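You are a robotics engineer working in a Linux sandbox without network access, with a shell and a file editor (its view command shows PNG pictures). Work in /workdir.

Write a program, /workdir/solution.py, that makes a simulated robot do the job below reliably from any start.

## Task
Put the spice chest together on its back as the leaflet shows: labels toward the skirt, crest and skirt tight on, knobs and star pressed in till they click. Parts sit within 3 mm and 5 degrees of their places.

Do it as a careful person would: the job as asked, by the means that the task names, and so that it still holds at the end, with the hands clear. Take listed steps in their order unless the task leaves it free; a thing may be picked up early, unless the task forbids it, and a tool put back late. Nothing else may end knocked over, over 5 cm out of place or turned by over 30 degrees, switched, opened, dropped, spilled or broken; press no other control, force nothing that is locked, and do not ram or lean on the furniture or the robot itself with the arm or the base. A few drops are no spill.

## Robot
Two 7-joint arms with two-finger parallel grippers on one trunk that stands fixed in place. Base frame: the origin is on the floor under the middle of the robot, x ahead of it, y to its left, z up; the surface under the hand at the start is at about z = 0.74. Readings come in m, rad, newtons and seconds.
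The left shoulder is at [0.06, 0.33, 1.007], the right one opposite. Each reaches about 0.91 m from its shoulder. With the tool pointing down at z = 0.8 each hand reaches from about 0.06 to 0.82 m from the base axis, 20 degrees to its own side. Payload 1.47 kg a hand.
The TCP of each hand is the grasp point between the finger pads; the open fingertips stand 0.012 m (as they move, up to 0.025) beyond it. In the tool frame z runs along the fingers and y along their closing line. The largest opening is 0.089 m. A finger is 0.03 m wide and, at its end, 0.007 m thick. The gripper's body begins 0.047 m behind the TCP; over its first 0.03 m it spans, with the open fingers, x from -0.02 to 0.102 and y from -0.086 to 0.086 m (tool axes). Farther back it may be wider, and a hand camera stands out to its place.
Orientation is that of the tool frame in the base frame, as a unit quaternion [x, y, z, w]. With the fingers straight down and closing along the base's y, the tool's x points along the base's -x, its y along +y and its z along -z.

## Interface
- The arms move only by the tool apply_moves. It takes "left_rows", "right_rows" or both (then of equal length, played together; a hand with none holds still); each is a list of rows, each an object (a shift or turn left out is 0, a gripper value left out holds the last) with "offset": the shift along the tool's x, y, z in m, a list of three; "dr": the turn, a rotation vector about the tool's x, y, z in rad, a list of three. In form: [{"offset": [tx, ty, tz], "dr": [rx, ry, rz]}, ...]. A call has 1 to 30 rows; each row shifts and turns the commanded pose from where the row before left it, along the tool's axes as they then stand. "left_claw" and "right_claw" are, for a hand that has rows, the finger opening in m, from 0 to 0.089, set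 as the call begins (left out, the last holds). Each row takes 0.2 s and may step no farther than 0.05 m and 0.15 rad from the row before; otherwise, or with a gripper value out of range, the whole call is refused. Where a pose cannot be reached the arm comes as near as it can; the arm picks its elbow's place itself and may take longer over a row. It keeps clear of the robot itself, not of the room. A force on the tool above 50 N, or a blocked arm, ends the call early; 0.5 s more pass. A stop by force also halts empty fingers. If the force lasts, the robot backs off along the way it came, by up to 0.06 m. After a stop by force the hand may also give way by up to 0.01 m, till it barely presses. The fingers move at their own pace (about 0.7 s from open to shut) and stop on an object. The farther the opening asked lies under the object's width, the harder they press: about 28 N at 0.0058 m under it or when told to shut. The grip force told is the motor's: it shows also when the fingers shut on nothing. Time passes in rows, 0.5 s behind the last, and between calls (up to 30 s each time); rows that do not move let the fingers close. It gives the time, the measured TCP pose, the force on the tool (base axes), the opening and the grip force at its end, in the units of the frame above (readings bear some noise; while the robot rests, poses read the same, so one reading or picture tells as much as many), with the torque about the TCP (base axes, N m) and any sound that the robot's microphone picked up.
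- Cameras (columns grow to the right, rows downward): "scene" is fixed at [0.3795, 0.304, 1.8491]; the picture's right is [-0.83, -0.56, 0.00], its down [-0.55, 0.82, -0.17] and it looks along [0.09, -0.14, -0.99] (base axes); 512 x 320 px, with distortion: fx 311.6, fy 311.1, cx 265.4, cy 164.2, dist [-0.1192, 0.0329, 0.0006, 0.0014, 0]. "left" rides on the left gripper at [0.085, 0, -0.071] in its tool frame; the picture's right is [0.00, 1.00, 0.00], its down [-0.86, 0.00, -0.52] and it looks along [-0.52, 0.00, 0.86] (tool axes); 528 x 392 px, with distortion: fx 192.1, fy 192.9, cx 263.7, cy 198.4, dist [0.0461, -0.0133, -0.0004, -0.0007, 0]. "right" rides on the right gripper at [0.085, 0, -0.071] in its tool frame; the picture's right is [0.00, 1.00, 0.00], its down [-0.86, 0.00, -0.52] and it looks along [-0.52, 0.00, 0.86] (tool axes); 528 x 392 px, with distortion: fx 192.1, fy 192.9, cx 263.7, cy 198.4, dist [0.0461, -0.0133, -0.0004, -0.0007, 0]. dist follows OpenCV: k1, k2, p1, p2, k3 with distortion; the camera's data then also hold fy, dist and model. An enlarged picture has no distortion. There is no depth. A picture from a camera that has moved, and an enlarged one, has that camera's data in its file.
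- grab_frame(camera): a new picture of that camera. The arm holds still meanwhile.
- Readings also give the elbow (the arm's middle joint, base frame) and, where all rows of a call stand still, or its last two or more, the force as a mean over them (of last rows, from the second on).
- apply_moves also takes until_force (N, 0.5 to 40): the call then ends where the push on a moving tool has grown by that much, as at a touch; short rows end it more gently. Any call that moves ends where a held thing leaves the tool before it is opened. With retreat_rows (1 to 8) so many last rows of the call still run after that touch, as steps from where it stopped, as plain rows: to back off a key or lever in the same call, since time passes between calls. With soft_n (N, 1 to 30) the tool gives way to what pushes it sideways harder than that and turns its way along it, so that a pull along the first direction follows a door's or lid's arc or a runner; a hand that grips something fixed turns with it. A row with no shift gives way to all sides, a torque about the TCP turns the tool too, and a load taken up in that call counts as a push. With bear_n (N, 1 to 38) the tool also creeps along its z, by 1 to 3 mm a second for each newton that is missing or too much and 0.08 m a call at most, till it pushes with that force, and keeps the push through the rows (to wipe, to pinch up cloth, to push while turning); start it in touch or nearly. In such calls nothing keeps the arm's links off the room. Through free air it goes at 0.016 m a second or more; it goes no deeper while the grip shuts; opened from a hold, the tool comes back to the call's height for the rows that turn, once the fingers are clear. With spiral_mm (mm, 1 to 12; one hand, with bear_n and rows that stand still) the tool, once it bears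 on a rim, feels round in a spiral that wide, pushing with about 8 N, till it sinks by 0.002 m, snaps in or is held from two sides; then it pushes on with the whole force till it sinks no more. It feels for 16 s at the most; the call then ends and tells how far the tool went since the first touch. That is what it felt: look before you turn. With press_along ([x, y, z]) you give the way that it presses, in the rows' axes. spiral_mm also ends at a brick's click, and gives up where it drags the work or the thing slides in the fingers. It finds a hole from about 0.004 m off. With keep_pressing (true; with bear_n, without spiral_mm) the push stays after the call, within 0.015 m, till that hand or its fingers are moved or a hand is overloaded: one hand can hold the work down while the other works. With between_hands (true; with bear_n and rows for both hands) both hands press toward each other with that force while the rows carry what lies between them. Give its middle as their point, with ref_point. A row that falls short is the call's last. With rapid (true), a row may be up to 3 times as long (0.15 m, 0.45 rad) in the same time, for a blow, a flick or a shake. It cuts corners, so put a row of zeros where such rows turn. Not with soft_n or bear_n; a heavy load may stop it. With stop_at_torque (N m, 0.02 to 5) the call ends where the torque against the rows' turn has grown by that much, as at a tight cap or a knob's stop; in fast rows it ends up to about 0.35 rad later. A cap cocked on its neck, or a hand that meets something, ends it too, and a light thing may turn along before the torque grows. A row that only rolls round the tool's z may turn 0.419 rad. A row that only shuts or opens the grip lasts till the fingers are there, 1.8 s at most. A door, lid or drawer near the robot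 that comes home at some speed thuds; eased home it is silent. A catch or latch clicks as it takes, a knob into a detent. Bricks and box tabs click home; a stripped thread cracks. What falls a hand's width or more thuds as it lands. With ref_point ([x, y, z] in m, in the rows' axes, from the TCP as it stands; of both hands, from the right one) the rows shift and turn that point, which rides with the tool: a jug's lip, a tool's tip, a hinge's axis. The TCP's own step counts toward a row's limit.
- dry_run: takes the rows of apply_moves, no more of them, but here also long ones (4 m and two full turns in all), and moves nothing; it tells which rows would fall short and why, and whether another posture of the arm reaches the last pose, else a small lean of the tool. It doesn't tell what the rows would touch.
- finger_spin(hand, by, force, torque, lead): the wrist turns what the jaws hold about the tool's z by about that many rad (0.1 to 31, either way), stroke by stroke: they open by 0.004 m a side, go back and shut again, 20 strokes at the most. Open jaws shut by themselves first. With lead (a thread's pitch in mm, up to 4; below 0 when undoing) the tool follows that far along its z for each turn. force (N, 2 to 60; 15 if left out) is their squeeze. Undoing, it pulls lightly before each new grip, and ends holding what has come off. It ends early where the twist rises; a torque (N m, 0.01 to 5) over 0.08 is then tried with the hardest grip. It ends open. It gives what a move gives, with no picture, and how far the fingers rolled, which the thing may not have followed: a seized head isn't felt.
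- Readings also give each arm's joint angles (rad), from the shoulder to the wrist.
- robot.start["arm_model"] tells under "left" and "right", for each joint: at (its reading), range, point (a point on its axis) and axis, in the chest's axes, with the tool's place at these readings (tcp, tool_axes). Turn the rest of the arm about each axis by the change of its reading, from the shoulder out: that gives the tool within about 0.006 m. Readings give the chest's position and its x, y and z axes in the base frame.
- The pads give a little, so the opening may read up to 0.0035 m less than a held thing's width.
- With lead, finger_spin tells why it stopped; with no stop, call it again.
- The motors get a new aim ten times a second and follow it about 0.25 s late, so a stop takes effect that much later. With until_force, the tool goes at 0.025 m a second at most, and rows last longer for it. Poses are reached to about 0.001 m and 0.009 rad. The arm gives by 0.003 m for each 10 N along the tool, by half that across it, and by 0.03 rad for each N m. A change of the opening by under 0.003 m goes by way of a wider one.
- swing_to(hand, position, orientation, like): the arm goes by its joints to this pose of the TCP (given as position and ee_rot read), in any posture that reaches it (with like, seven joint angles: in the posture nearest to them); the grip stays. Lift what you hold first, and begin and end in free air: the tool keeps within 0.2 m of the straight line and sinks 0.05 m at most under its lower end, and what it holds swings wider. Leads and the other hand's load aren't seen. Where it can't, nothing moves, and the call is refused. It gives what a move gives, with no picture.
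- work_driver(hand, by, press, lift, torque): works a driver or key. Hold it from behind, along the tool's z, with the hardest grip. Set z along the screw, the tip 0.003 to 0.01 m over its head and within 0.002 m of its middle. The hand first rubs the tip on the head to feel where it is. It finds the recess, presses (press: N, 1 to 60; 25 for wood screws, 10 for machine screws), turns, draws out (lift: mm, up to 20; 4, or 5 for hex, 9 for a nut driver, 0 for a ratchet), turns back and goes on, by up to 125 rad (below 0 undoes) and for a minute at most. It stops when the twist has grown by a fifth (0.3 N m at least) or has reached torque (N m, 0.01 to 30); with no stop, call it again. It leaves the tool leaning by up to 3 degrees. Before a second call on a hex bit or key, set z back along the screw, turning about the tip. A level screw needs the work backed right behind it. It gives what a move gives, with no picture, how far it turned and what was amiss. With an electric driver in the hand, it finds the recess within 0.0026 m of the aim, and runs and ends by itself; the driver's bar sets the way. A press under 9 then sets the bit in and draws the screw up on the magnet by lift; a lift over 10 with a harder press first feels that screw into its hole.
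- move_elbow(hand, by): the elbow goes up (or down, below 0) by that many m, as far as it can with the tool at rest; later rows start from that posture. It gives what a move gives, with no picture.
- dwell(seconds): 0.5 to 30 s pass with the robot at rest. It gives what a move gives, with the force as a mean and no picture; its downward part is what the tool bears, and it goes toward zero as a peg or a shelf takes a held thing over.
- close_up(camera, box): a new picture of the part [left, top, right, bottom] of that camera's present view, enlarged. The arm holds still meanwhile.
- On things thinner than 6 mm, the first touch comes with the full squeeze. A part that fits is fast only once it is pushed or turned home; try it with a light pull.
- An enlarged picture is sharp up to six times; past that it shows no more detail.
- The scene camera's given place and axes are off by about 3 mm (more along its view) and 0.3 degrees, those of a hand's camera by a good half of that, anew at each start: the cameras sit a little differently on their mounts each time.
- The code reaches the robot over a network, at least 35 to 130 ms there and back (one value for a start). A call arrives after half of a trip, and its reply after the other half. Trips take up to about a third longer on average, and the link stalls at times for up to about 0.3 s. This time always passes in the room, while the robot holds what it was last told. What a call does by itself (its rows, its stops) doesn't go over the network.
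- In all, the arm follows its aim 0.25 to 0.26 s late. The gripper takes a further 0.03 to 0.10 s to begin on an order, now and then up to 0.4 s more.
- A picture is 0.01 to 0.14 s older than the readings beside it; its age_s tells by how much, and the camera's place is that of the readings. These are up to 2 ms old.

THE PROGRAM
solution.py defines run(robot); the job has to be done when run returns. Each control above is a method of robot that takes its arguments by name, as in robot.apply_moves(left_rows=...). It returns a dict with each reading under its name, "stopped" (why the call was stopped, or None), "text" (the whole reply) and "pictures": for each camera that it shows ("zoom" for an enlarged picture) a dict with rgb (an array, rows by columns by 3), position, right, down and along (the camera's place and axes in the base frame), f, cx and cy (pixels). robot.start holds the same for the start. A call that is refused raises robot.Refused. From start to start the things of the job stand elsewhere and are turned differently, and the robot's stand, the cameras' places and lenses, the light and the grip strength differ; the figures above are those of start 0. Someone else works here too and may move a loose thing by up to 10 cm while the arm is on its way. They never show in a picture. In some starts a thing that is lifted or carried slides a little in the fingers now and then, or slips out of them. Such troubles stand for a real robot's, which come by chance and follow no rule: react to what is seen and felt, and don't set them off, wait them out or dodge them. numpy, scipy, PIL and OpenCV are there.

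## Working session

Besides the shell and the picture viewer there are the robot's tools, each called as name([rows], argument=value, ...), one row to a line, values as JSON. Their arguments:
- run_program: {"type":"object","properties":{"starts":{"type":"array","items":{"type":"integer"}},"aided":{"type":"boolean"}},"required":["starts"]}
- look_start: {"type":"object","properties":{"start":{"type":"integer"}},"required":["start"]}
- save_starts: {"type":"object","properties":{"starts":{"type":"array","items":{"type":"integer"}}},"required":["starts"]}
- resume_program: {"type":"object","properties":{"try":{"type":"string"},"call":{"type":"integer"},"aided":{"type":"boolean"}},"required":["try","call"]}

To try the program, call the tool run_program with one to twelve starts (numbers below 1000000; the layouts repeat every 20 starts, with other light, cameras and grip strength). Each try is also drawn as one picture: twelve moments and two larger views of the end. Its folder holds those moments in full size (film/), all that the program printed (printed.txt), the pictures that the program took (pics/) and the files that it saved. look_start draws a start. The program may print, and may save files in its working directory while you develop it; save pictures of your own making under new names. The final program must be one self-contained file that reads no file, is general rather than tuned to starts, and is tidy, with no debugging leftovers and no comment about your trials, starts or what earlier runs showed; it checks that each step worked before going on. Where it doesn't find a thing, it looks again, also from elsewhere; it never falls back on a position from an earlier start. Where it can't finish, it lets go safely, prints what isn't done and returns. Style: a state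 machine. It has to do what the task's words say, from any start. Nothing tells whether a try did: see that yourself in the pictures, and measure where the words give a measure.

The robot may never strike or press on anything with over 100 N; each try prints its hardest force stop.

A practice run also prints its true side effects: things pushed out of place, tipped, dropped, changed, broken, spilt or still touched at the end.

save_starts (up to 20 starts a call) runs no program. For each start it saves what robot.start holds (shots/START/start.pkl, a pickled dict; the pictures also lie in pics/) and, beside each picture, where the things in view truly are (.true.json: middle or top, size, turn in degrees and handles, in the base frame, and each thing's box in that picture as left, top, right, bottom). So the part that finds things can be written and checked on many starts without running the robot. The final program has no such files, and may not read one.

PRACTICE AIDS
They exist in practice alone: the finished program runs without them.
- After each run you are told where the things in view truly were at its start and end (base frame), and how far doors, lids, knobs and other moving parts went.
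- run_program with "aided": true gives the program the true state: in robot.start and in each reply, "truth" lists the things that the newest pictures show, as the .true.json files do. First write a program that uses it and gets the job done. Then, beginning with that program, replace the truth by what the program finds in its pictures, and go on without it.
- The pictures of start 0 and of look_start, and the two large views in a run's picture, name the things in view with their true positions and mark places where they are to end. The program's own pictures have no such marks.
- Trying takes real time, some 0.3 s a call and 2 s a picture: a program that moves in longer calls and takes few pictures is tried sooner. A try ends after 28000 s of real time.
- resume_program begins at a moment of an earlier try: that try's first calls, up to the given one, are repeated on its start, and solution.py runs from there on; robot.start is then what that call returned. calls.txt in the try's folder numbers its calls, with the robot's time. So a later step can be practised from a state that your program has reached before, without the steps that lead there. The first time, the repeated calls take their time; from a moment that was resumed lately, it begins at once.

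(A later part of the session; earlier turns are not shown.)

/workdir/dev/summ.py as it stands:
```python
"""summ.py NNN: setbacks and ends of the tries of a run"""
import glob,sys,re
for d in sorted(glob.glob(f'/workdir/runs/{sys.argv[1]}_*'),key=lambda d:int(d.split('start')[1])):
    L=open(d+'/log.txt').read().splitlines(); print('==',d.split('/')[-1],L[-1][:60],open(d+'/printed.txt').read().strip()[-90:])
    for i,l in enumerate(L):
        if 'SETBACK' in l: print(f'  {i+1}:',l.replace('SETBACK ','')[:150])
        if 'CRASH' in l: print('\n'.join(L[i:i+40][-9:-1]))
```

run_program(starts=[60,63,65,66,68,70,71,72,75,78,79,134], aided=true)

```text
start 60: the program ran to its end; ended at 722 s after 463 calls; force stops 0; side effects: none; picture: runs/023_start60/film.png
truly, at the start (base frame, m): black spice chest case middle [0.523, 0.215, 0.771], turned 22.0 degrees; long slotted divider middle [0.704, 0.485, 0.776], turned -90.0 degrees; short slotted divider middle [0.616, 0.485, 0.776], turned -90.0 degrees; short slotted divider middle [0.66, 0.485, 0.776], turned -90.0 degrees; red spice drawer middle [0.624, 0.024, 0.774], turned 3.0 degrees; yellow spice drawer middle [0.672, -0.124, 0.774], turned -142.0 degrees; green spice drawer middle [0.855, -0.059, 0.774], turned -87.0 degrees; blue spice drawer middle [0.738, 0.112, 0.774], turned 154.0 degrees; cream spice drawer middle [0.743, 0.022, 0.774], turned 71.0 degrees; brown spice drawer middle [0.57, -0.132, 0.774], turned 101.0 degrees; arched crest board middle [0.518, 0.461, 0.748], turned -79.0 degrees; scalloped skirt board middle [0.405, 0.467, 0.748], turned 95.0 degrees; wooden drawer knob middle [0.52, -0.181, 0.754], turned -78.0 degrees; wooden drawer knob middle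 [0.366, 0.005, 0.754], turned -115.0 degrees; wooden drawer knob middle [0.62, -0.047, 0.754], turned 170.0 degrees; wooden drawer knob middle [0.43, 0.08, 0.754], turned 111.0 degrees
truly, at the end (base frame, m): black spice chest case middle [0.517, 0.219, 0.771], turned 89.0 degrees; long slotted divider middle [0.517, 0.219, 0.774], turned -91.0 degrees; short slotted divider middle [0.518, 0.251, 0.774], turned 179.0 degrees; short slotted divider middle [0.517, 0.188, 0.774], turned 179.0 degrees; red spice drawer middle [0.545, 0.281, 0.78], turned -92.0 degrees; yellow spice drawer middle [0.544, 0.218, 0.78], turned -92.0 degrees; green spice drawer middle [0.542, 0.156, 0.78], turned -91.0 degrees; blue spice drawer middle [0.492, 0.282, 0.78], turned -91.0 degrees; cream spice drawer middle [0.491, 0.22, 0.78], turned -92.0 degrees; brown spice drawer middle [0.49, 0.157, 0.78], turned -91.0 degrees; arched crest board middle [0.606, 0.217, 0.748], turned -91.0 degrees; scalloped skirt board middle [0.439, 0.221, 0.748], turned 89.0 degrees; wooden drawer knob middle [0.496, 0.282, 0.821], turned -121.0 degrees; wooden drawer knob middle [0.495, 0.219, 0.821], turned -119.0 degrees; wooden drawer knob middle [0.549, 0.281, 0.821], turned 177.0 degrees; wooden drawer knob middle [0.494, 0.157, 0.821], turned 121.0 degrees
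The spice chest is put together.

start 63: the program ran to its end; ended at 685 s after 415 calls; force stops 0; side effects: none; picture: runs/023_start63/film.png
truly, at the start (base frame, m): black spice chest case middle [0.607, 0.179, 0.771], turned 41.0 degrees; long slotted divider middle [0.704, 0.435, 0.776], turned -90.0 degrees; short slotted divider middle [0.616, 0.435, 0.776], turned -90.0 degrees; short slotted divider middle [0.66, 0.435, 0.776], turned -90.0 degrees; red spice drawer middle [0.723, -0.139, 0.774], turned -148.0 degrees; yellow spice drawer middle [0.82, -0.151, 0.774], turned -147.0 degrees; green spice drawer middle [0.6, -0.01, 0.774], turned 15.0 degrees; blue spice drawer middle [0.507, -0.095, 0.774], turned -90.0 degrees; cream spice drawer middle [0.621, -0.235, 0.774], turned 144.0 degrees; brown spice drawer middle [0.501, -0.307, 0.774], turned 177.0 degrees; arched crest board middle [0.47, 0.455, 0.748], turned -108.0 degrees; scalloped skirt board middle [0.37, 0.147, 0.748], turned -108.0 degrees; wooden drawer knob middle [0.699, -0.064, 0.754], turned 77.0 degrees; wooden drawer knob middle [0.404, -0.283, 0.754], turned -28.0 degrees; wooden drawer knob middle [0.388, -0.204, 0.754], turned 75.0 degrees; wooden drawer knob middle [0.515, 0.018, 0.754], turned -37.0 degrees
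truly, at the end (base frame, m): black spice chest case middle [0.516, 0.152, 0.771], turned 91.0 degrees; long slotted divider middle [0.516, 0.152, 0.774], turned -89.0 degrees; short slotted divider middle [0.515, 0.183, 0.774], turned -179.0 degrees; short slotted divider middle [0.516, 0.12, 0.774], turned -179.0 degrees; red spice drawer middle [0.541, 0.215, 0.78], turned -89.0 degrees; yellow spice drawer middle [0.542, 0.152, 0.78], turned -89.0 degrees; green spice drawer middle [0.543, 0.089, 0.78], turned -89.0 degrees; blue spice drawer middle [0.489, 0.214, 0.78], turned -89.0 degrees; cream spice drawer middle [0.489, 0.151, 0.78], turned -89.0 degrees; brown spice drawer middle [0.49, 0.089, 0.78], turned -89.0 degrees; arched crest board middle [0.604, 0.153, 0.748], turned -89.0 degrees; scalloped skirt board middle [0.437, 0.15, 0.748], turned 91.0 degrees; wooden drawer knob middle [0.547, 0.089, 0.821], turned 76.0 degrees; wooden drawer knob middle [0.545, 0.215, 0.821], turned 91.0 degrees; wooden drawer knob middle [0.493, 0.214, 0.821], turned 89.0 degrees; wooden drawer knob middle [0.494, 0.089, 0.821], turned -38.0 degrees
The spice chest is put together.

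start 65: the program ran to its end; ended at 416 s after 249 calls; force stops 0; side effects: none; picture: runs/023_start65/film.png
truly, at the start (base frame, m): black spice chest case middle [0.634, 0.19, 0.771], turned -91.0 degrees; long slotted divider middle [0.754, 0.485, 0.776], turned -90.0 degrees; short slotted divider middle [0.666, 0.485, 0.776], turned -90.0 degrees; short slotted divider middle [0.71, 0.485, 0.776], turned -90.0 degrees; red spice drawer middle [0.881, -0.086, 0.774], turned -41.0 degrees; yellow spice drawer middle [0.557, -0.224, 0.774], turned 88.0 degrees; green spice drawer middle [0.688, 0.013, 0.774], turned 102.0 degrees; blue spice drawer middle [0.608, -0.012, 0.774], turned -91.0 degrees; cream spice drawer middle [0.885, -0.181, 0.774], turned -121.0 degrees; brown spice drawer middle [0.577, -0.11, 0.774], turned -4.0 degrees; arched crest board middle [0.566, 0.469, 0.748], turned -85.0 degrees; scalloped skirt board middle [0.465, 0.537, 0.748], turned -101.0 degrees; wooden drawer knob middle [0.445, 0.156, 0.754], turned 31.0 degrees; wooden drawer knob middle [0.747, -0.041, 0.754], turned 176.0 degrees; wooden drawer knob middle [0.526, 0.048, 0.754], turned -79.0 degrees; wooden drawer knob middle [0.668, -0.084, 0.754], turned 49.0 degrees
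truly, at the end (base frame, m): black spice chest case middle [0.61, 0.23, 0.771], turned -46.0 degrees; long slotted divider middle [0.61, 0.23, 0.774], turned -46.0 degrees; short slotted divider middle [0.588, 0.252, 0.774], turned -135.0 degrees; short slotted divider middle [0.632, 0.207, 0.774], turned -135.0 degrees; red spice drawer middle [0.487, 0.376, 0.774], turned -45.0 degrees; yellow spice drawer middle [0.557, -0.224, 0.774], turned 88.0 degrees; green spice drawer middle [0.673, 0.203, 0.78], turned -45.0 degrees; blue spice drawer middle [0.548, 0.256, 0.78], turned -46.0 degrees; cream spice drawer middle [0.885, -0.181, 0.774], turned -121.0 degrees; brown spice drawer middle [0.636, 0.166, 0.78], turned -46.0 degrees; arched crest board middle [0.673, 0.292, 0.748], turned -46.0 degrees; scalloped skirt board middle [0.553, 0.174, 0.748], turned 134.0 degrees; wooden drawer knob middle [0.445, 0.156, 0.754], turned 31.0 degrees; wooden drawer knob middle [0.735, 0.144, 0.754], turned 35.0 degrees; wooden drawer knob middle [0.747, -0.041, 0.754], turned 176.0 degrees; wooden drawer knob middle [0.526, 0.048, 0.754], turned -79.0 degrees
Not done: red drawer, yellow drawer, cream drawer, star, knob, knob, knob, knob, knob, knob

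start 66: the program ran to its end; ended at 725 s after 485 calls; force stops 0; side effects: none; picture: runs/023_start66/film.png
truly, at the start (base frame, m): black spice chest case middle [0.598, 0.279, 0.771], turned -175.0 degrees; long slotted divider middle [0.704, 0.535, 0.776], turned -90.0 degrees; short slotted divider middle [0.616, 0.535, 0.776], turned -90.0 degrees; short slotted divider middle [0.66, 0.535, 0.776], turned -90.0 degrees; red spice drawer middle [0.622, 0.125, 0.774], turned -125.0 degrees; yellow spice drawer middle [0.774, -0.116, 0.774], turned 14.0 degrees; green spice drawer middle [0.406, 0.229, 0.774], turned 84.0 degrees; blue spice drawer middle [0.633, 0.039, 0.774], turned 14.0 degrees; cream spice drawer middle [0.495, -0.204, 0.774], turned -84.0 degrees; brown spice drawer middle [0.654, -0.131, 0.774], turned -63.0 degrees; arched crest board middle [0.496, 0.512, 0.748], turned -89.0 degrees; scalloped skirt board middle [0.406, 0.604, 0.748], turned -86.0 degrees; wooden drawer knob middle [0.742, 0.194, 0.754], turned -128.0 degrees; wooden drawer knob middle [0.798, 0.049, 0.754], turned -20.0 degrees; wooden drawer knob middle [0.552, -0.121, 0.75], turned 120.0 degrees; wooden drawer knob middle [0.367, -0.071, 0.754], turned 114.0 degrees
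truly, at the end (base frame, m): black spice chest case middle [0.599, 0.283, 0.771], turned -175.0 degrees; long slotted divider middle [0.599, 0.283, 0.774], turned -175.0 degrees; short slotted divider middle [0.63, 0.286, 0.774], turned -85.0 degrees; short slotted divider middle [0.567, 0.28, 0.774], turned -85.0 degrees; red spice drawer middle [0.533, 0.304, 0.78], turned 5.0 degrees; yellow spice drawer middle [0.596, 0.31, 0.78], turned 5.0 degrees; green spice drawer middle [0.659, 0.315, 0.78], turned 5.0 degrees; blue spice drawer middle [0.538, 0.251, 0.78], turned 5.0 degrees; cream spice drawer middle [0.601, 0.256, 0.78], turned 5.0 degrees; brown spice drawer middle [0.664, 0.262, 0.78], turned 6.0 degrees; arched crest board middle [0.59, 0.371, 0.748], turned 5.0 degrees; scalloped skirt board middle [0.606, 0.205, 0.748], turned -175.0 degrees; wooden drawer knob middle [0.664, 0.266, 0.821], turned -126.0 degrees; wooden drawer knob middle [0.601, 0.26, 0.821], turned -9.0 degrees; wooden drawer knob middle [0.596, 0.314, 0.821], turned -148.0 degrees; wooden drawer knob middle [0.659, 0.319, 0.821], turned 141.0 degrees
The spice chest is put together.

start 68: the program ran to its end; ended at 1127 s after 661 calls; force stops 0; side effects: none; picture: runs/023_start68/film.png
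truly, at the start (base frame, m): black spice chest case middle [0.684, 0.152, 0.771], turned -89.0 degrees; long slotted divider middle [0.804, 0.385, 0.776], turned -90.0 degrees; short slotted divider middle [0.716, 0.385, 0.776], turned -90.0 degrees; short slotted divider middle [0.76, 0.385, 0.776], turned -90.0 degrees; red spice drawer middle [0.694, -0.205, 0.774], turned -100.0 degrees; yellow spice drawer middle [0.695, -0.29, 0.774], turned 15.0 degrees; green spice drawer middle [0.509, -0.05, 0.774], turned -135.0 degrees; blue spice drawer middle [0.758, -0.022, 0.774], turned 14.0 degrees; cream spice drawer middle [0.784, -0.218, 0.774], turned 169.0 degrees; brown spice drawer middle [0.655, -0.07, 0.774], turned -14.0 degrees; arched crest board middle [0.637, 0.381, 0.748], turned -88.0 degrees; scalloped skirt board middle [0.538, 0.432, 0.748], turned -85.0 degrees; wooden drawer knob middle [0.574, 0.216, 0.754], turned -148.0 degrees; wooden drawer knob middle [0.545, 0.15, 0.754], turned 110.0 degrees; wooden drawer knob middle [0.636, -0.135, 0.754], turned -98.0 degrees; wooden drawer knob middle [0.53, 0.095, 0.754], turned 113.0 degrees
truly, at the end (base frame, m): black spice chest case middle [0.575, 0.179, 0.771], turned 0.0 degrees; long slotted divider middle [0.575, 0.179, 0.774], turned -180.0 degrees; short slotted divider middle [0.607, 0.179, 0.774], turned -90.0 degrees; short slotted divider middle [0.544, 0.179, 0.774], turned -90.0 degrees; red spice drawer middle [0.513, 0.206, 0.78], turned 0.0 degrees; yellow spice drawer middle [0.575, 0.206, 0.78], turned 0.0 degrees; green spice drawer middle [0.639, 0.206, 0.78], turned 0.0 degrees; blue spice drawer middle [0.512, 0.153, 0.78], turned 0.0 degrees; cream spice drawer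 middle [0.575, 0.153, 0.78], turned 0.0 degrees; brown spice drawer middle [0.639, 0.152, 0.78], turned 0.0 degrees; arched crest board middle [0.575, 0.267, 0.748], turned 0.0 degrees; scalloped skirt board middle [0.576, 0.1, 0.748], turned 180.0 degrees; wooden drawer knob middle [0.639, 0.156, 0.821], turned 161.0 degrees; wooden drawer knob middle [0.512, 0.157, 0.821], turned 112.0 degrees; wooden drawer knob middle [0.513, 0.21, 0.821], turned -72.0 degrees; wooden drawer knob middle [0.575, 0.21, 0.821], turned 107.0 degrees
The spice chest is put together.

start 70: the program ran to its end; ended at 704 s after 446 calls; force stops 0; side effects: none; picture: runs/023_start70/film.png
truly, at the start (base frame, m): black spice chest case middle [0.559, 0.187, 0.771], turned -16.0 degrees; long slotted divider middle [0.654, 0.535, 0.776], turned -90.0 degrees; short slotted divider middle [0.566, 0.535, 0.776], turned -90.0 degrees; short slotted divider middle [0.61, 0.535, 0.776], turned -90.0 degrees; red spice drawer middle [0.662, -0.145, 0.774], turned -129.0 degrees; yellow spice drawer middle [0.605, -0.034, 0.774], turned 162.0 degrees; green spice drawer middle [0.589, 0.38, 0.774], turned 81.0 degrees; blue spice drawer middle [0.471, 0.041, 0.774], turned -26.0 degrees; cream spice drawer middle [0.735, -0.055, 0.774], turned -88.0 degrees; brown spice drawer middle [0.373, -0.214, 0.774], turned -143.0 degrees; arched crest board middle [0.468, 0.478, 0.748], turned 82.0 degrees; scalloped skirt board middle [0.353, 0.486, 0.748], turned 87.0 degrees; wooden drawer knob middle [0.406, 0.183, 0.754], turned -11.0 degrees; wooden drawer knob middle [0.463, -0.051, 0.754], turned 102.0 degrees; wooden drawer knob middle [0.376, 0.101,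 0.754], turned -174.0 degrees; wooden drawer knob middle [0.317, -0.151, 0.754], turned 94.0 degrees
truly, at the end (base frame, m): black spice chest case middle [0.526, 0.2, 0.771], turned 61.0 degrees; long slotted divider middle [0.526, 0.2, 0.774], turned -119.0 degrees; short slotted divider middle [0.542, 0.227, 0.774], turned -29.0 degrees; short slotted divider middle [0.511, 0.172, 0.774], turned 151.0 degrees; red spice drawer middle [0.473, 0.157, 0.78], turned 61.0 degrees; yellow spice drawer middle [0.503, 0.212, 0.78], turned 61.0 degrees; green spice drawer middle [0.534, 0.268, 0.78], turned 60.0 degrees; blue spice drawer middle [0.519, 0.131, 0.78], turned 61.0 degrees; cream spice drawer middle [0.549, 0.186, 0.78], turned 61.0 degrees; brown spice drawer middle [0.58, 0.241, 0.78], turned 61.0 degrees; arched crest board middle [0.449, 0.243, 0.748], turned 61.0 degrees; scalloped skirt board middle [0.594, 0.161, 0.748], turned -119.0 degrees; wooden drawer knob middle [0.499, 0.214, 0.821], turned -9.0 degrees; wooden drawer knob middle [0.546, 0.188, 0.821], turned 116.0 degrees; wooden drawer knob middle [0.469, 0.159, 0.821], turned 178.0 degrees; wooden drawer knob middle [0.53, 0.27, 0.821], turned 130.0 degrees
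The spice chest is put together.

start 71: the program ran to its end; ended at 856 s after 519 calls; force stops 0; side effects: none; picture: runs/023_start71/film.png
truly, at the start (base frame, m): black spice chest case middle [0.572, 0.349, 0.771], turned -179.0 degrees; long slotted divider middle [0.754, 0.585, 0.776], turned -90.0 degrees; short slotted divider middle [0.666, 0.585, 0.776], turned -90.0 degrees; short slotted divider middle [0.71, 0.585, 0.776], turned -90.0 degrees; red spice drawer middle [0.727, 0.039, 0.774], turned -177.0 degrees; yellow spice drawer middle [0.609, -0.055, 0.774], turned 167.0 degrees; green spice drawer middle [0.45, 0.146, 0.774], turned -175.0 degrees; blue spice drawer middle [0.547, -0.164, 0.774], turned 96.0 degrees; cream spice drawer middle [0.725, -0.1, 0.774], turned -111.0 degrees; brown spice drawer middle [0.614, 0.2, 0.774], turned -158.0 degrees; arched crest board middle [0.581, 0.559, 0.748], turned -91.0 degrees; scalloped skirt board middle [0.496, 0.589, 0.748], turned 96.0 degrees; wooden drawer knob middle [0.521, 0.129, 0.754], turned -142.0 degrees; wooden drawer knob middle [0.476, 0.254, 0.754], turned -169.0 degrees; wooden drawer knob middle [0.626, 0.076, 0.754], turned 150.0 degrees; wooden drawer knob middle [0.491, -0.176, 0.75], turned -154.0 degrees
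truly, at the end (base frame, m): black spice chest case middle [0.619, 0.327, 0.771], turned -168.0 degrees; long slotted divider middle [0.619, 0.327, 0.774], turned -168.0 degrees; short slotted divider middle [0.65, 0.334, 0.774], turned -78.0 degrees; short slotted divider middle [0.588, 0.32, 0.774], turned -78.0 degrees; red spice drawer middle [0.551, 0.339, 0.78], turned 12.0 degrees; yellow spice drawer middle [0.613, 0.354, 0.78], turned 12.0 degrees; green spice drawer middle [0.675, 0.367, 0.78], turned 12.0 degrees; blue spice drawer middle [0.563, 0.288, 0.78], turned 12.0 degrees; cream spice drawer middle [0.624, 0.302, 0.78], turned 12.0 degrees; brown spice drawer middle [0.687, 0.315, 0.78], turned 13.0 degrees; arched crest board middle [0.6, 0.414, 0.748], turned 12.0 degrees; scalloped skirt board middle [0.636, 0.251, 0.748], turned -168.0 degrees; wooden drawer knob middle [0.623, 0.306, 0.821], turned -150.0 degrees; wooden drawer knob middle [0.551, 0.343, 0.821], turned -176.0 degrees; wooden drawer knob middle [0.686, 0.319, 0.821], turned 164.0 degrees; wooden drawer knob middle [0.674, 0.371, 0.821], turned 129.0 degrees
The spice chest is put together.

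start 72: the program ran to its end; ended at 423 s after 258 calls; force stops 0; side effects: spice blue on the floor; picture: runs/023_start72/film.png
truly, at the start (base frame, m): black spice chest case middle [0.566, 0.157, 0.771], turned 96.0 degrees; long slotted divider middle [0.704, 0.485, 0.776], turned -90.0 degrees; short slotted divider middle [0.616, 0.485, 0.776], turned -90.0 degrees; short slotted divider middle [0.66, 0.485, 0.776], turned -90.0 degrees; red spice drawer middle [0.558, -0.196, 0.774], turned 19.0 degrees; yellow spice drawer middle [0.555, -0.088, 0.774], turned -92.0 degrees; green spice drawer middle [0.7, 0.008, 0.774], turned 9.0 degrees; blue spice drawer middle [0.42, 0.255, 0.774], turned 73.0 degrees; cream spice drawer middle [0.792, -0.085, 0.774], turned 126.0 degrees; brown spice drawer middle [0.687, -0.106, 0.774], turned 89.0 degrees; arched crest board middle [0.509, 0.494, 0.748], turned -90.0 degrees; scalloped skirt board middle [0.427, 0.519, 0.748], turned 88.0 degrees; wooden drawer knob middle [0.439, 0.063, 0.754], turned 102.0 degrees; wooden drawer knob middle [0.681, 0.087, 0.754], turned -132.0 degrees; wooden drawer knob middle [0.542, -0.148, 0.75], turned 99.0 degrees; wooden drawer knob middle [0.362, -0.143, 0.754], turned -53.0 degrees
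truly, at the end (base frame, m): black spice chest case middle [0.509, 0.264, 0.771], turned 90.0 degrees; long slotted divider middle [0.509, 0.264, 0.774], turned -90.0 degrees; short slotted divider middle [0.509, 0.295, 0.774], turned -180.0 degrees; short slotted divider middle [0.51, 0.232, 0.774], turned -180.0 degrees; red spice drawer middle [0.558, -0.196, 0.774], turned 19.0 degrees; yellow spice drawer middle [0.555, -0.088, 0.774], turned -92.0 degrees; green spice drawer middle [0.7, 0.008, 0.774], turned 9.0 degrees; blue spice drawer middle [0.322, 0.332, 0.029], turned -35.0 degrees; cream spice drawer middle [0.792, -0.085, 0.774], turned 126.0 degrees; brown spice drawer middle [0.687, -0.106, 0.774], turned 89.0 degrees; arched crest board middle [0.648, 0.264, 0.748], turned -89.0 degrees; scalloped skirt board middle [0.427, 0.519, 0.748], turned 88.0 degrees; wooden drawer knob middle [0.439, 0.063, 0.754], turned 102.0 degrees; wooden drawer knob middle [0.681, 0.087, 0.754], turned -132.0 degrees; wooden drawer knob middle [0.542, -0.148, 0.75], turned 99.0 degrees; wooden drawer knob middle [0.362, -0.143, 0.754], turned -53.0 degrees
Not done: crest, skirt, red drawer, yellow drawer, green drawer, blue drawer, cream drawer, brown drawer, star, knob, knob, knob, knob, knob, knob

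start 75: the program ran to its end; ended at 617 s after 354 calls; force stops 0; side effects: none; picture: runs/023_start75/film.png
truly, at the start (base frame, m): black spice chest case middle [0.548, 0.289, 0.771], turned 170.0 degrees; long slotted divider middle [0.754, 0.585, 0.776], turned -90.0 degrees; short slotted divider middle [0.666, 0.585, 0.776], turned -90.0 degrees; short slotted divider middle [0.71, 0.585, 0.776], turned -90.0 degrees; red spice drawer middle [0.656, 0.096, 0.774], turned -22.0 degrees; yellow spice drawer middle [0.728, 0.319, 0.774], turned 76.0 degrees; green spice drawer middle [0.852, 0.004, 0.774], turned -33.0 degrees; blue spice drawer middle [0.758, 0.22, 0.774], turned -99.0 degrees; cream spice drawer middle [0.723, -0.001, 0.774], turned -159.0 degrees; brown spice drawer middle [0.625, -0.023, 0.774], turned 179.0 degrees; arched crest board middle [0.46, 0.572, 0.748], turned -91.0 degrees; scalloped skirt board middle [0.63, 0.435, 0.748], turned 172.0 degrees; wooden drawer knob middle [0.445, 0.162, 0.754], turned -25.0 degrees; wooden drawer knob middle [0.412, 0.081, 0.754], turned -162.0 degrees; wooden drawer knob middle [0.612, -0.078, 0.754], turned 28.0 degrees; wooden drawer knob middle [0.56, 0.148, 0.754], turned -32.0 degrees
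truly, at the end (base frame, m): black spice chest case middle [0.555, 0.346, 0.771], turned 165.0 degrees; long slotted divider middle [0.555, 0.346, 0.774], turned 165.0 degrees; red spice drawer middle [0.608, 0.303, 0.78], turned 165.0 degrees; yellow spice drawer middle [0.548, 0.32, 0.78], turned 165.0 degrees; green spice drawer middle [0.488, 0.337, 0.78], turned 165.0 degrees; blue spice drawer middle [0.623, 0.355, 0.78], turned 165.0 degrees; cream spice drawer middle [0.563, 0.371, 0.78], turned 165.0 degrees; brown spice drawer middle [0.501, 0.388, 0.78], turned 165.0 degrees; arched crest board middle [0.532, 0.26, 0.748], turned 165.0 degrees; scalloped skirt board middle [0.576, 0.422, 0.748], turned -15.0 degrees; wooden drawer knob middle [0.445, 0.162, 0.754], turned -25.0 degrees; wooden drawer knob middle [0.412, 0.081, 0.754], turned -162.0 degrees; wooden drawer knob middle [0.612, -0.078, 0.754], turned 28.0 degrees; wooden drawer knob middle [0.56, 0.148, 0.754], turned -32.0 degrees; wooden drawer knob middle [0.459, -0.126, 0.754], turned 22.0 degrees; wooden drawer knob middle [0.427, -0.078, 0.748], turned 117.0 degrees
Not done: star, knob, knob, knob, knob, knob, knob

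start 78: the program ran to its end; ended at 754 s after 461 calls; force stops 0; side effects: none; picture: runs/023_start78/film.png
truly, at the start (base frame, m): black spice chest case middle [0.648, 0.118, 0.771], turned -9.0 degrees; long slotted divider middle [0.804, 0.435, 0.776], turned -90.0 degrees; short slotted divider middle [0.716, 0.435, 0.776], turned -90.0 degrees; short slotted divider middle [0.76, 0.435, 0.776], turned -90.0 degrees; red spice drawer middle [0.739, -0.166, 0.774], turned -86.0 degrees; yellow spice drawer middle [0.639, -0.258, 0.774], turned 75.0 degrees; green spice drawer middle [0.765, -0.024, 0.774], turned -73.0 degrees; blue spice drawer middle [0.664, -0.046, 0.774], turned -81.0 degrees; cream spice drawer middle [0.9, -0.235, 0.774], turned 143.0 degrees; brown spice drawer middle [0.649, -0.161, 0.774], turned -16.0 degrees; arched crest board middle [0.586, 0.342, 0.748], turned 97.0 degrees; scalloped skirt board middle [0.497, 0.542, 0.748], turned 93.0 degrees; wooden drawer knob middle [0.519, -0.027, 0.754], turned -66.0 degrees; wooden drawer knob middle [0.49, 0.206, 0.754], turned 13.0 degrees; wooden drawer knob middle [0.595, -0.007, 0.754], turned -150.0 degrees; wooden drawer knob middle [0.596, -0.059, 0.754], turned 130.0 degrees
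truly, at the end (base frame, m): black spice chest case middle [0.621, 0.194, 0.771], turned 15.0 degrees; long slotted divider middle [0.621, 0.194, 0.774], turned -165.0 degrees; short slotted divider middle [0.651, 0.202, 0.774], turned -75.0 degrees; short slotted divider middle [0.59, 0.186, 0.774], turned -74.0 degrees; red spice drawer middle [0.553, 0.203, 0.78], turned 16.0 degrees; yellow spice drawer middle [0.613, 0.22, 0.78], turned 15.0 degrees; green spice drawer middle [0.675, 0.237, 0.78], turned 15.0 degrees; blue spice drawer middle [0.567, 0.152, 0.78], turned 15.0 degrees; cream spice drawer middle [0.628, 0.168, 0.78], turned 15.0 degrees; brown spice drawer middle [0.689, 0.185, 0.78], turned 15.0 degrees; arched crest board middle [0.597, 0.279, 0.748], turned 15.0 degrees; scalloped skirt board middle [0.642, 0.118, 0.748], turned -165.0 degrees; wooden drawer knob middle [0.612, 0.224, 0.821], turned -61.0 degrees; wooden drawer knob middle [0.552, 0.207, 0.821], turned 12.0 degrees; wooden drawer knob middle [0.627, 0.172, 0.821], turned -160.0 degrees; wooden drawer knob middle [0.688, 0.189, 0.821], turned 141.0 degrees
The spice chest is put together.

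start 79: the program ran to its end; ended at 808 s after 499 calls; force stops 0; side effects: none; picture: runs/023_start79/film.png
truly, at the start (base frame, m): black spice chest case middle [0.537, 0.18, 0.771], turned -87.0 degrees; long slotted divider middle [0.704, 0.485, 0.776], turned -90.0 degrees; short slotted divider middle [0.616, 0.485, 0.776], turned -90.0 degrees; short slotted divider middle [0.66, 0.485, 0.776], turned -90.0 degrees; red spice drawer middle [0.672, 0.065, 0.774], turned -56.0 degrees; yellow spice drawer middle [0.514, -0.214, 0.774], turned -179.0 degrees; green spice drawer middle [0.775, -0.096, 0.774], turned -156.0 degrees; blue spice drawer middle [0.741, -0.198, 0.774], turned -116.0 degrees; cream spice drawer middle [0.639, -0.206, 0.774], turned 84.0 degrees; brown spice drawer middle [0.604, -0.067, 0.774], turned 150.0 degrees; arched crest board middle [0.445, 0.557, 0.748], turned -87.0 degrees; scalloped skirt board middle [0.407, 0.307, 0.748], turned -100.0 degrees; wooden drawer knob middle [0.575, 0.039, 0.754], turned -140.0 degrees; wooden drawer knob middle [0.41, -0.238, 0.754], turned 4.0 degrees; wooden drawer knob middle [0.437, 0.042, 0.754], turned 158.0 degrees; wooden drawer knob middle [0.726, -0.002, 0.754], turned 85.0 degrees
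truly, at the end (base frame, m): black spice chest case middle [0.573, 0.249, 0.771], turned -30.0 degrees; long slotted divider middle [0.573, 0.249, 0.774], turned -30.0 degrees; short slotted divider middle [0.546, 0.264, 0.774], turned -120.0 degrees; short slotted divider middle [0.601, 0.233, 0.774], turned -120.0 degrees; red spice drawer middle [0.532, 0.303, 0.78], turned -30.0 degrees; yellow spice drawer middle [0.587, 0.272, 0.78], turned -30.0 degrees; green spice drawer middle [0.642, 0.241, 0.78], turned -30.0 degrees; blue spice drawer middle [0.506, 0.257, 0.78], turned -30.0 degrees; cream spice drawer middle [0.561, 0.225, 0.78], turned -30.0 degrees; brown spice drawer middle [0.615, 0.194, 0.78], turned -30.0 degrees; arched crest board middle [0.617, 0.326, 0.748], turned -30.0 degrees; scalloped skirt board middle [0.534, 0.181, 0.748], turned 150.0 degrees; wooden drawer knob middle [0.617, 0.198, 0.821], turned -139.0 degrees; wooden drawer knob middle [0.534, 0.306, 0.821], turned 1.0 degrees; wooden drawer knob middle [0.508, 0.261, 0.821], turned -168.0 degrees; wooden drawer knob middle [0.644, 0.244, 0.821], turned 94.0 degrees
The spice chest is put together.

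start 134: the program ran to its end; ended at 764 s after 471 calls; force stops 0; side effects: none; picture: runs/023_start134/film.png
truly, at the start (base frame, m): black spice chest case middle [0.602, 0.191, 0.771], turned 97.0 degrees; long slotted divider middle [0.704, 0.485, 0.776], turned -90.0 degrees; short slotted divider middle [0.616, 0.485, 0.776], turned -90.0 degrees; short slotted divider middle [0.66, 0.485, 0.776], turned -90.0 degrees; red spice drawer middle [0.744, -0.022, 0.774], turned -178.0 degrees; yellow spice drawer middle [0.579, -0.165, 0.774], turned 1.0 degrees; green spice drawer middle [0.858, -0.165, 0.774], turned 162.0 degrees; blue spice drawer middle [0.484, -0.251, 0.774], turned -28.0 degrees; cream spice drawer middle [0.662, -0.196, 0.774], turned -79.0 degrees; brown spice drawer middle [0.551, -0.086, 0.774], turned -177.0 degrees; arched crest board middle [0.528, 0.46, 0.748], turned 106.0 degrees; scalloped skirt board middle [0.419, 0.499, 0.748], turned 88.0 degrees; wooden drawer knob middle [0.36, -0.089, 0.754], turned -54.0 degrees; wooden drawer knob middle [0.437, 0.234, 0.754], turned -31.0 degrees; wooden drawer knob middle [0.375, -0.241, 0.754], turned 149.0 degrees; wooden drawer knob middle [0.586, -0.223, 0.754], turned -121.0 degrees
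truly, at the end (base frame, m): black spice chest case middle [0.588, 0.133, 0.771], turned 15.0 degrees; long slotted divider middle [0.588, 0.133, 0.774], turned -165.0 degrees; short slotted divider middle [0.619, 0.141, 0.774], turned -75.0 degrees; short slotted divider middle [0.558, 0.125, 0.774], turned -75.0 degrees; red spice drawer middle [0.521, 0.142, 0.78], turned 15.0 degrees; yellow spice drawer middle [0.582, 0.158, 0.78], turned 15.0 degrees; green spice drawer middle [0.643, 0.175, 0.78], turned 15.0 degrees; blue spice drawer middle [0.534, 0.091, 0.78], turned 15.0 degrees; cream spice drawer middle [0.594, 0.107, 0.78], turned 15.0 degrees; brown spice drawer middle [0.657, 0.124, 0.78], turned 15.0 degrees; arched crest board middle [0.566, 0.219, 0.748], turned 15.0 degrees; scalloped skirt board middle [0.608, 0.057, 0.748], turned -165.0 degrees; wooden drawer knob middle [0.593, 0.111, 0.821], turned -66.0 degrees; wooden drawer knob middle [0.52, 0.146, 0.821], turned -41.0 degrees; wooden drawer knob middle [0.642, 0.179, 0.821], turned 146.0 degrees; wooden drawer knob middle [0.656, 0.128, 0.821], turned 14.0 degrees
The spice chest is put together.
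```

```bash
cd /workdir && python dev/summ.py 023 | cut -c1-260; cat dev/lg.sh
```

```text
== 023_start60 [ 722 c462] cpu 76.38 wall 1167.82 The spice chest is put together.
  122: [ 244 c153] skirt : the skirt is not where it was
== 023_start63 [ 685 c415] cpu 60.97 wall 1176.05 The spice chest is put together.
== 023_start65 [ 416 c249] cpu 34.51 wall 707.07 ot done: red drawer, yellow drawer, cream drawer, star, knob, knob, knob, knob, knob, knob
  221: [ 400 c241] red drawer : it does not go in
  224: [ 401 c242] red drawer : no hand gets there
  227: [ 401 c242] red drawer : no hand gets there
  230: [ 401 c242] red drawer : no hand gets there
  233: [ 401 c242] red drawer : no hand gets there
  236: [ 401 c242] red drawer : no hand gets there
  239: [ 401 c242] red drawer : no hand gets there
  242: [ 401 c242] red drawer : no hand gets there
  245: [ 401 c242] red drawer : no hand gets there
== 023_start66 [ 725 c485] cpu 78.35 wall 1159.89 The spice chest is put together.
  81: [ 186 c106] red drawer : it is not where it was
== 023_start68 [1127 c661] cpu 144.12 wall 1729.02 The spice chest is put together.
  79: [ 211 c116] long divider : it does not go in
  143: [ 331 c187] skirt : it met something on the way down
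  145: [ 333 c189] skirt : it has slipped out of the fingers
  316: [ 632 c373] yellow drawer : the right arm was stopped: stopped in row 3 (right hand): the held thing left the tool; the commanded pose is now the meas
  318: [ 635 c375] yellow drawer : it has slipped out of the fingers
== 023_start70 [ 704 c446] cpu 84.14 wall 1148.87 The spice chest is put together.
== 023_start71 [ 856 c519] cpu 95.18 wall 1305.98 The spice chest is put together.
  30: [ 109 c53] long divider : one end is caught on the rim
== 023_start72 [ 423 c258] cpu 58.77 wall 647.00  drawer, blue drawer, cream drawer, brown drawer, star, knob, knob, knob, knob, knob, knob
  12: [  76 c33] case : the left arm was stopped: stopped in row 3 (left hand): the held thing left the tool; the commanded pose is now the measured one
  14: [  79 c35] case : it has slipped out of the fingers
  103: [ 272 c152] crest : the fingers met something behind it
  113: [ 290 c165] crest : the fingers met something behind it
  123: [ 308 c178] crest : the fingers met something behind it
  133: [ 327 c191] crest : the fingers met something behind it
  143: [ 345 c204] crest : the fingers met something behind it
  153: [ 363 c217] crest : the fingers met something behind it
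  163: [ 382 c230] crest : the fingers met something behind it
  173: [ 401 c243] crest : the fingers met something behind it
  183: [ 419 c256] crest : the fingers met something behind it
== 023_start75 [ 617 c354] cpu 85.36 wall 997.16 Not done: star, knob, knob, knob, knob, knob, knob
  9: [  88 c32] skirt : it had to be pushed free
  78: [ 215 c109] skirt : it had to be pushed free
  114: [ 283 c152] skirt : there is no way to move it
  265: [ 510 c300] star : there is no way to move it
  269: [ 526 c306] star : there is no way to move it
  273: [ 535 c311] star : there is no way to move it
  277: [ 545 c316] star : there is no way to move it
  281: [ 553 c321] star : there is no way to move it
  285: [ 563 c326] star : there is no way to move it
  291: [ 572 c331] star : there is no way to move it
  301: [ 592 c341] star : it had to be pushed free
  309: [ 615 c353] star : it had to be pushed free
== 023_start78 [ 754 c461] cpu 69.03 wall 1204.41 The spice chest is put together.
  9: [  68 c31] crest : it had to be pushed free
  297: [ 552 c330] knob : it is not where it was
== 023_start79 [ 808 c499] cpu 106.08 wall 1277.19 The spice chest is put together.
  123: [ 236 c149] red drawer : the left arm was stopped: stopped in row 2 (left hand): the held thing left the tool; the commanded pose is now the measured 
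  125: [ 237 c150] red drawer : it has slipped out of the fingers
== 023_start134 [ 764 c471] cpu 67.10 wall 1270.55 The spice chest is put together.
  128: [ 261 c159] red drawer : it is not where it was
#!/bin/bash
# lg.sh RUN from,to
sed -n "$2p" /workdir/runs/$1/log.txt | sed 's/stopped in row \([0-9]*\) ([a-z]* hand): the force on the tool changed by as much/STOP\1/; s/     */ /g; s/\. apply/./; s/-0\.0/0/g; s/0\.0\([ )]\)/0\1/g' | cut -c1-${3:-150}
```

```bash
cd /workdir && dev/lg.sh 023_start65 190,230 190; echo ======; dev/lg.sh 023_start72 3,30 190; echo ...;  dev/lg.sh 023_start72 84,113 190
```

```text
[ 339 c213] PRESS brown drawer
[ 341 c214] . l 2   F (0.3 0.8 0.7) T (0.4 0.3 -0.4) w 0.10 off (637.3 166.6 866.1)
[ 341 c215] trk case v 62 ok 0.65 0.69 (-0.4 0.1 -0.2 0 0 -0.1)
[ 341 c215] fit crest v 62 UNSEEN
[ 341 c215] fit skirt v 62 ok 0.74 0.95 (0 0.3 0 0 0 -0.1)
[ 343 c216] . l 4   F (0.2 0 0.2) T (0.2 0 -0.1) w 0.10 off (636.6 167.0 849.6)
[ 345 c217] . l 10 STOP8  F (-1.0 0.2 1.9) T (0.1 -0.3 0.1) w 0.10 off (636.5 166.8 838.7)
[ 346 c218] . l 6 STOP4  F (0.8 0.3 0.6) T (0 0.1 0.1) w 0.10 off (637.3 166.8 838.8)
[ 348 c221] trk case v 63 ok 0.64 0.71 (0.1 -0.2 -0.1 0 0 -0.1)
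[ 348 c221] fit crest v 63 UNSEEN
[ 348 c221] fit skirt v 63 ok 0.79 0.95 (0 -0.1 0 0 0 0.1)
[ 348 c221] fit brown drawer v 63 ok 0.76 0.87 (-0.2 0.7 3.2 1.5 0.2 -0.1)
[ 348 c221] APPROACH red drawer
[ 359 c225] trk red drawer v 64 ok 0.87 0.93 (1.0 0 -0.5 0 0 -0.2)
[ 359 c225] GRIP red drawer r tool (872.3 -92.9 813.3 35.9 45.0) lift 0.00 open 77.47 cost 2.24 table 
[ 362 c226] . r 11   F (0.4 0.2 -0.7) T (0 0 0) w 76.80 off (1.0 -1.2 1.3)
[ 364 c227] . r 1   F (-0.5 -0.4 3.4) T (0 0.3 0) w 60.10 off (0.6 -1.1 2.0)
[ 365 c228] CARRY red drawer
[ 373 c232] hand red drawer v 65 BAD 0.40 0.75 (-0.1 1.5 -21.8 -0.1 0.1 -0.4) lean 0.26
[ 373 c233] trk case v 66 ok 0.74 0.43 (0.1 -0.9 -0.5 0 0 -0.2)
[ 373 c233] fit crest v 66 ok 0.87 0.67 (-1.6 -1.2 0 0 0 0.2)
[ 373 c233] fit skirt v 66 UNSEEN
[ 373 c233] PLACE red drawer r tool (577.0 285.6 821.0 44.4 45.0) lift 8.35 open 67.00 cost 0.45 case GOAL
[ 376 c234] . r 7   F (0.6 0.6 0.4) T (0.1 0.1 -0.2) w 60.10 off (-1.2 -0.8 57.6)
[ 377 c235] . r 10 stopped in row 3 (right hand): the force on the tool changed by as muc  F (-0.2 0.4 -0.2) T (-0.4 0 0) w 60.10 off (-0.3 -0.1 55.8)
[ 384 c236] . r 30   F (0 0.1 3.1) T (0.5 -1.2 -0.1) w 60.10 off (-0.4 0 54.9)
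[ 385 c237] . r 9 stopped in row 3 (right hand): the force on the tool changed by as muc  F (-0.6 -1.4 1.2) T (0.4 -0.4 0) w 60.10 off (-0.4 0 54.8)
[ 391 c238] . r 30   F (1.2 0.6 2.9) T (0.7 -1.4 -0.1) w 60.10 off (-0.8 -0.6 54.3)
[ 392 c239] . r 9 stopped in row 2 (right hand): the force on the tool changed by as muc  F (-0.4 -0.4 1.4) T (-0.1 -0.5 0.3) w 60.10 off (-0.5 -0.7 54.5)
[ 399 c240] . r 30   F (-0.1 0.6 3.5) T (0.5 -1.6 -0.1) w 60.10 off (-0.7 0.4 54.0)
[ 400 c241] . r 9 stopped in row 2 (right hand): the force on the tool changed by as muc  F (-0.8 0 2.0) T (0.4 -0.9 0.2) w 60.10 off (-0.3 0.7 54.3)
[ 400 c241] SETBACK red drawer : it does not go in
[ 400 c241] RECOVER red drawer
[ 401 c242] SEARCH red drawer
[ 401 c242] SETBACK red drawer : no hand gets there
[ 401 c242] RECOVER red drawer
[ 401 c242] SEARCH red drawer
[ 401 c242] SETBACK red drawer : no hand gets there
[ 401 c242] RECOVER red drawer
[ 401 c242] SEARCH red drawer
[ 401 c242] SETBACK red drawer : no hand gets there
======
[  39 c24] first hunt; missing [] tipped [('knob', 72)]
[  39 c24] cpu survey 22.64
[  39 c24] APPROACH case
[  68 c28] trk case v 12 ok 0.83 0.89 (-0.4 -0.9 0.4 0 0 0)
[  68 c28] GRIP case l tool (508.7 150.8 794.5 95.9 0) lift 0.00 open 29.80 cost 0.00 table 
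[  72 c29] . l 12   F (-0.5 -0.1 0.1) T (-0.1 0.1 0.1) w 29.60 off (0 0.4 0.2)
[  72 c30] . l 1   F (-1.2 0.5 0.3) T (-2.4 0 -0.8) w 14.60 off (-0.3 0.4 0.5)
[  74 c31] CARRY case
[  76 c33] . l 30 stopped in row 3 (left hand): the held thing left the tool; the comman ['heard: thud'] F (0.3 -0.6 0) T (0.3 -0.7 0.2) w 0.00 off (-60.5 -38.8 87.3)
[  76 c33] SETBACK case : the left arm was stopped: stopped in row 3 (left hand): the held thing left the tool; the commanded pose is now the measured one
[  76 c33] RECOVER case
[  79 c35] SETBACK case : it has slipped out of the fingers
[  79 c35] SEARCH case
[  84 c39] trk blue drawer v 14 BAD 0.14 -0.92 (0.8 0.7 0 0 0 0.6)
[  84 c39] found case (515.3 154.7 739.4 113.1 0.1)
[  84 c39] found blue drawer None
[  84 c39] SURVEY case
[ 124 c62] trk star v 25 BAD 0.37 0.17 (-1.7 1.9 0 0 0 5.8)
[ 124 c62] found blue drawer None
[ 124 c62] found star (427.0 128.9 741.3 -85.0 28.5)
[ 124 c62] cpu survey 6.97
[ 124 c62] APPROACH case
[ 138 c66] trk case v 26 ok 0.87 0.90 (-0.5 -0.8 0.8 0 0 -0.1)
[ 138 c66] GRIP case l tool (568.6 177.1 794.8 113.1 0.1) lift 0.00 open 29.80 cost 0.00 table 
[ 142 c67] . l 12   F (-0.7 0 0.1) T (0.1 0.2 -0.2) w 30.00 off (0 -0.5 0.1)
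[ 143 c68] . l 1   F (-0.4 0.4 0.1) T (-0.5 -0.1 -0.4) w 14.90 off (0.1 -0.4 0.4)
[ 144 c69] CARRY case
[ 149 c73] hand case v 27 ok 0.83 0.78 (0 0 0.2 0 -0.1 -0.1) lean 0.23
...
[ 243 c131] fit short divider v 43 ok 0.94 0.90 (0.1 0 1.5 -0.1 0.3 0.1)
[ 243 c131] APPROACH crest
[ 247 c134] trk crest v 44 ok 0.80 0.94 (0.1 0.7 0.6 0 0 -0.1)
[ 247 c134] GRIP crest l tool (514.0 494.0 764.8 89.6 0) lift 0.00 open 71.00 cost 0.05 table 
[ 250 c135] . l 8   F (0.3 -1.8 1.3) T (0.1 0 0.1) w 70.70 off (0 0.1 0.3)
[ 251 c136] . l 1   F (0 0 2.0) T (1.7 0.1 0.1) w 56.10 off (-0.1 0.1 0.3)
[ 253 c137] CARRY crest
[ 258 c141] hand crest v 45 ok 0.81 0.93 (-0.2 0.7 0 0.1 0.1 -0.3) lean 0.24
[ 258 c142] trk case v 46 ok 0.84 0.74 (0.5 0.8 -0.3 0 0 0)
[ 258 c142] PLACE crest l tool (652.0 264.1 764.1 90.6 0.1) lift 0.00 open 63.00 cost 0.05 case GOAL
[ 261 c143] . l 7 STOP7  F (0.4 0.2 -0.1) T (0.8 -0.3 -0.5) w 56.10 off (0.6 0.3 0.8)
[ 263 c146] trk case v 47 ok 0.83 0.77 (0.1 -0.1 0.1 0 0 -0.1)
[ 263 c146] trk crest v 47 ok 0.80 0.94 (0.3 0.4 0.4 0 0 0.2)
[ 263 c146] PUSH crest
[ 265 c147] . l 5   F (0.5 -0.2 0.3) T (0.1 -0.2 0) w 0.10 off (584.3 263.6 884.9)
[ 265 c148] trk case v 48 ok 0.86 0.73 (-0.2 0.1 0.1 0 0 0)
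[ 265 c148] trk crest v 48 ok 0.72 0.93 (0 -0.5 0.2 0 0 0)
[ 272 c152] . l 9 STOP5  F (-0.8 0 -0.4) T (0.1 -0.4 0) w 0.10 off (705.1 264.0 799.0)
[ 272 c152] gaps (0.3 49.9 0.3)
[ 272 c152] SETBACK crest : the fingers met something behind it
[ 272 c152] RECOVER crest
[ 273 c153] SEARCH crest
[ 279 c158] found blue drawer None
[ 279 c158] PUSH crest
[ 283 c160] . l 2   F (0.3 -0.7 0.2) T (0.2 0.1 -0.1) w 0.10 off (584.7 264.0 884.5)
[ 283 c161] trk case v 51 ok 0.86 0.75 (0.1 -0.1 0.3 0 0 0)
[ 283 c161] trk crest v 51 ok 0.74 0.93 (0.2 0 0.2 0 0 0.1)
[ 290 c165] . l 9 STOP5  F (-0.2 -0.4 0.7) T (-0.4 -0.9 0.3) w 0.10 off (705.3 264.0 798.4)
[ 290 c165] gaps (0.2 49.9 0.3)
[ 290 c165] SETBACK crest : the fingers met something behind it
```

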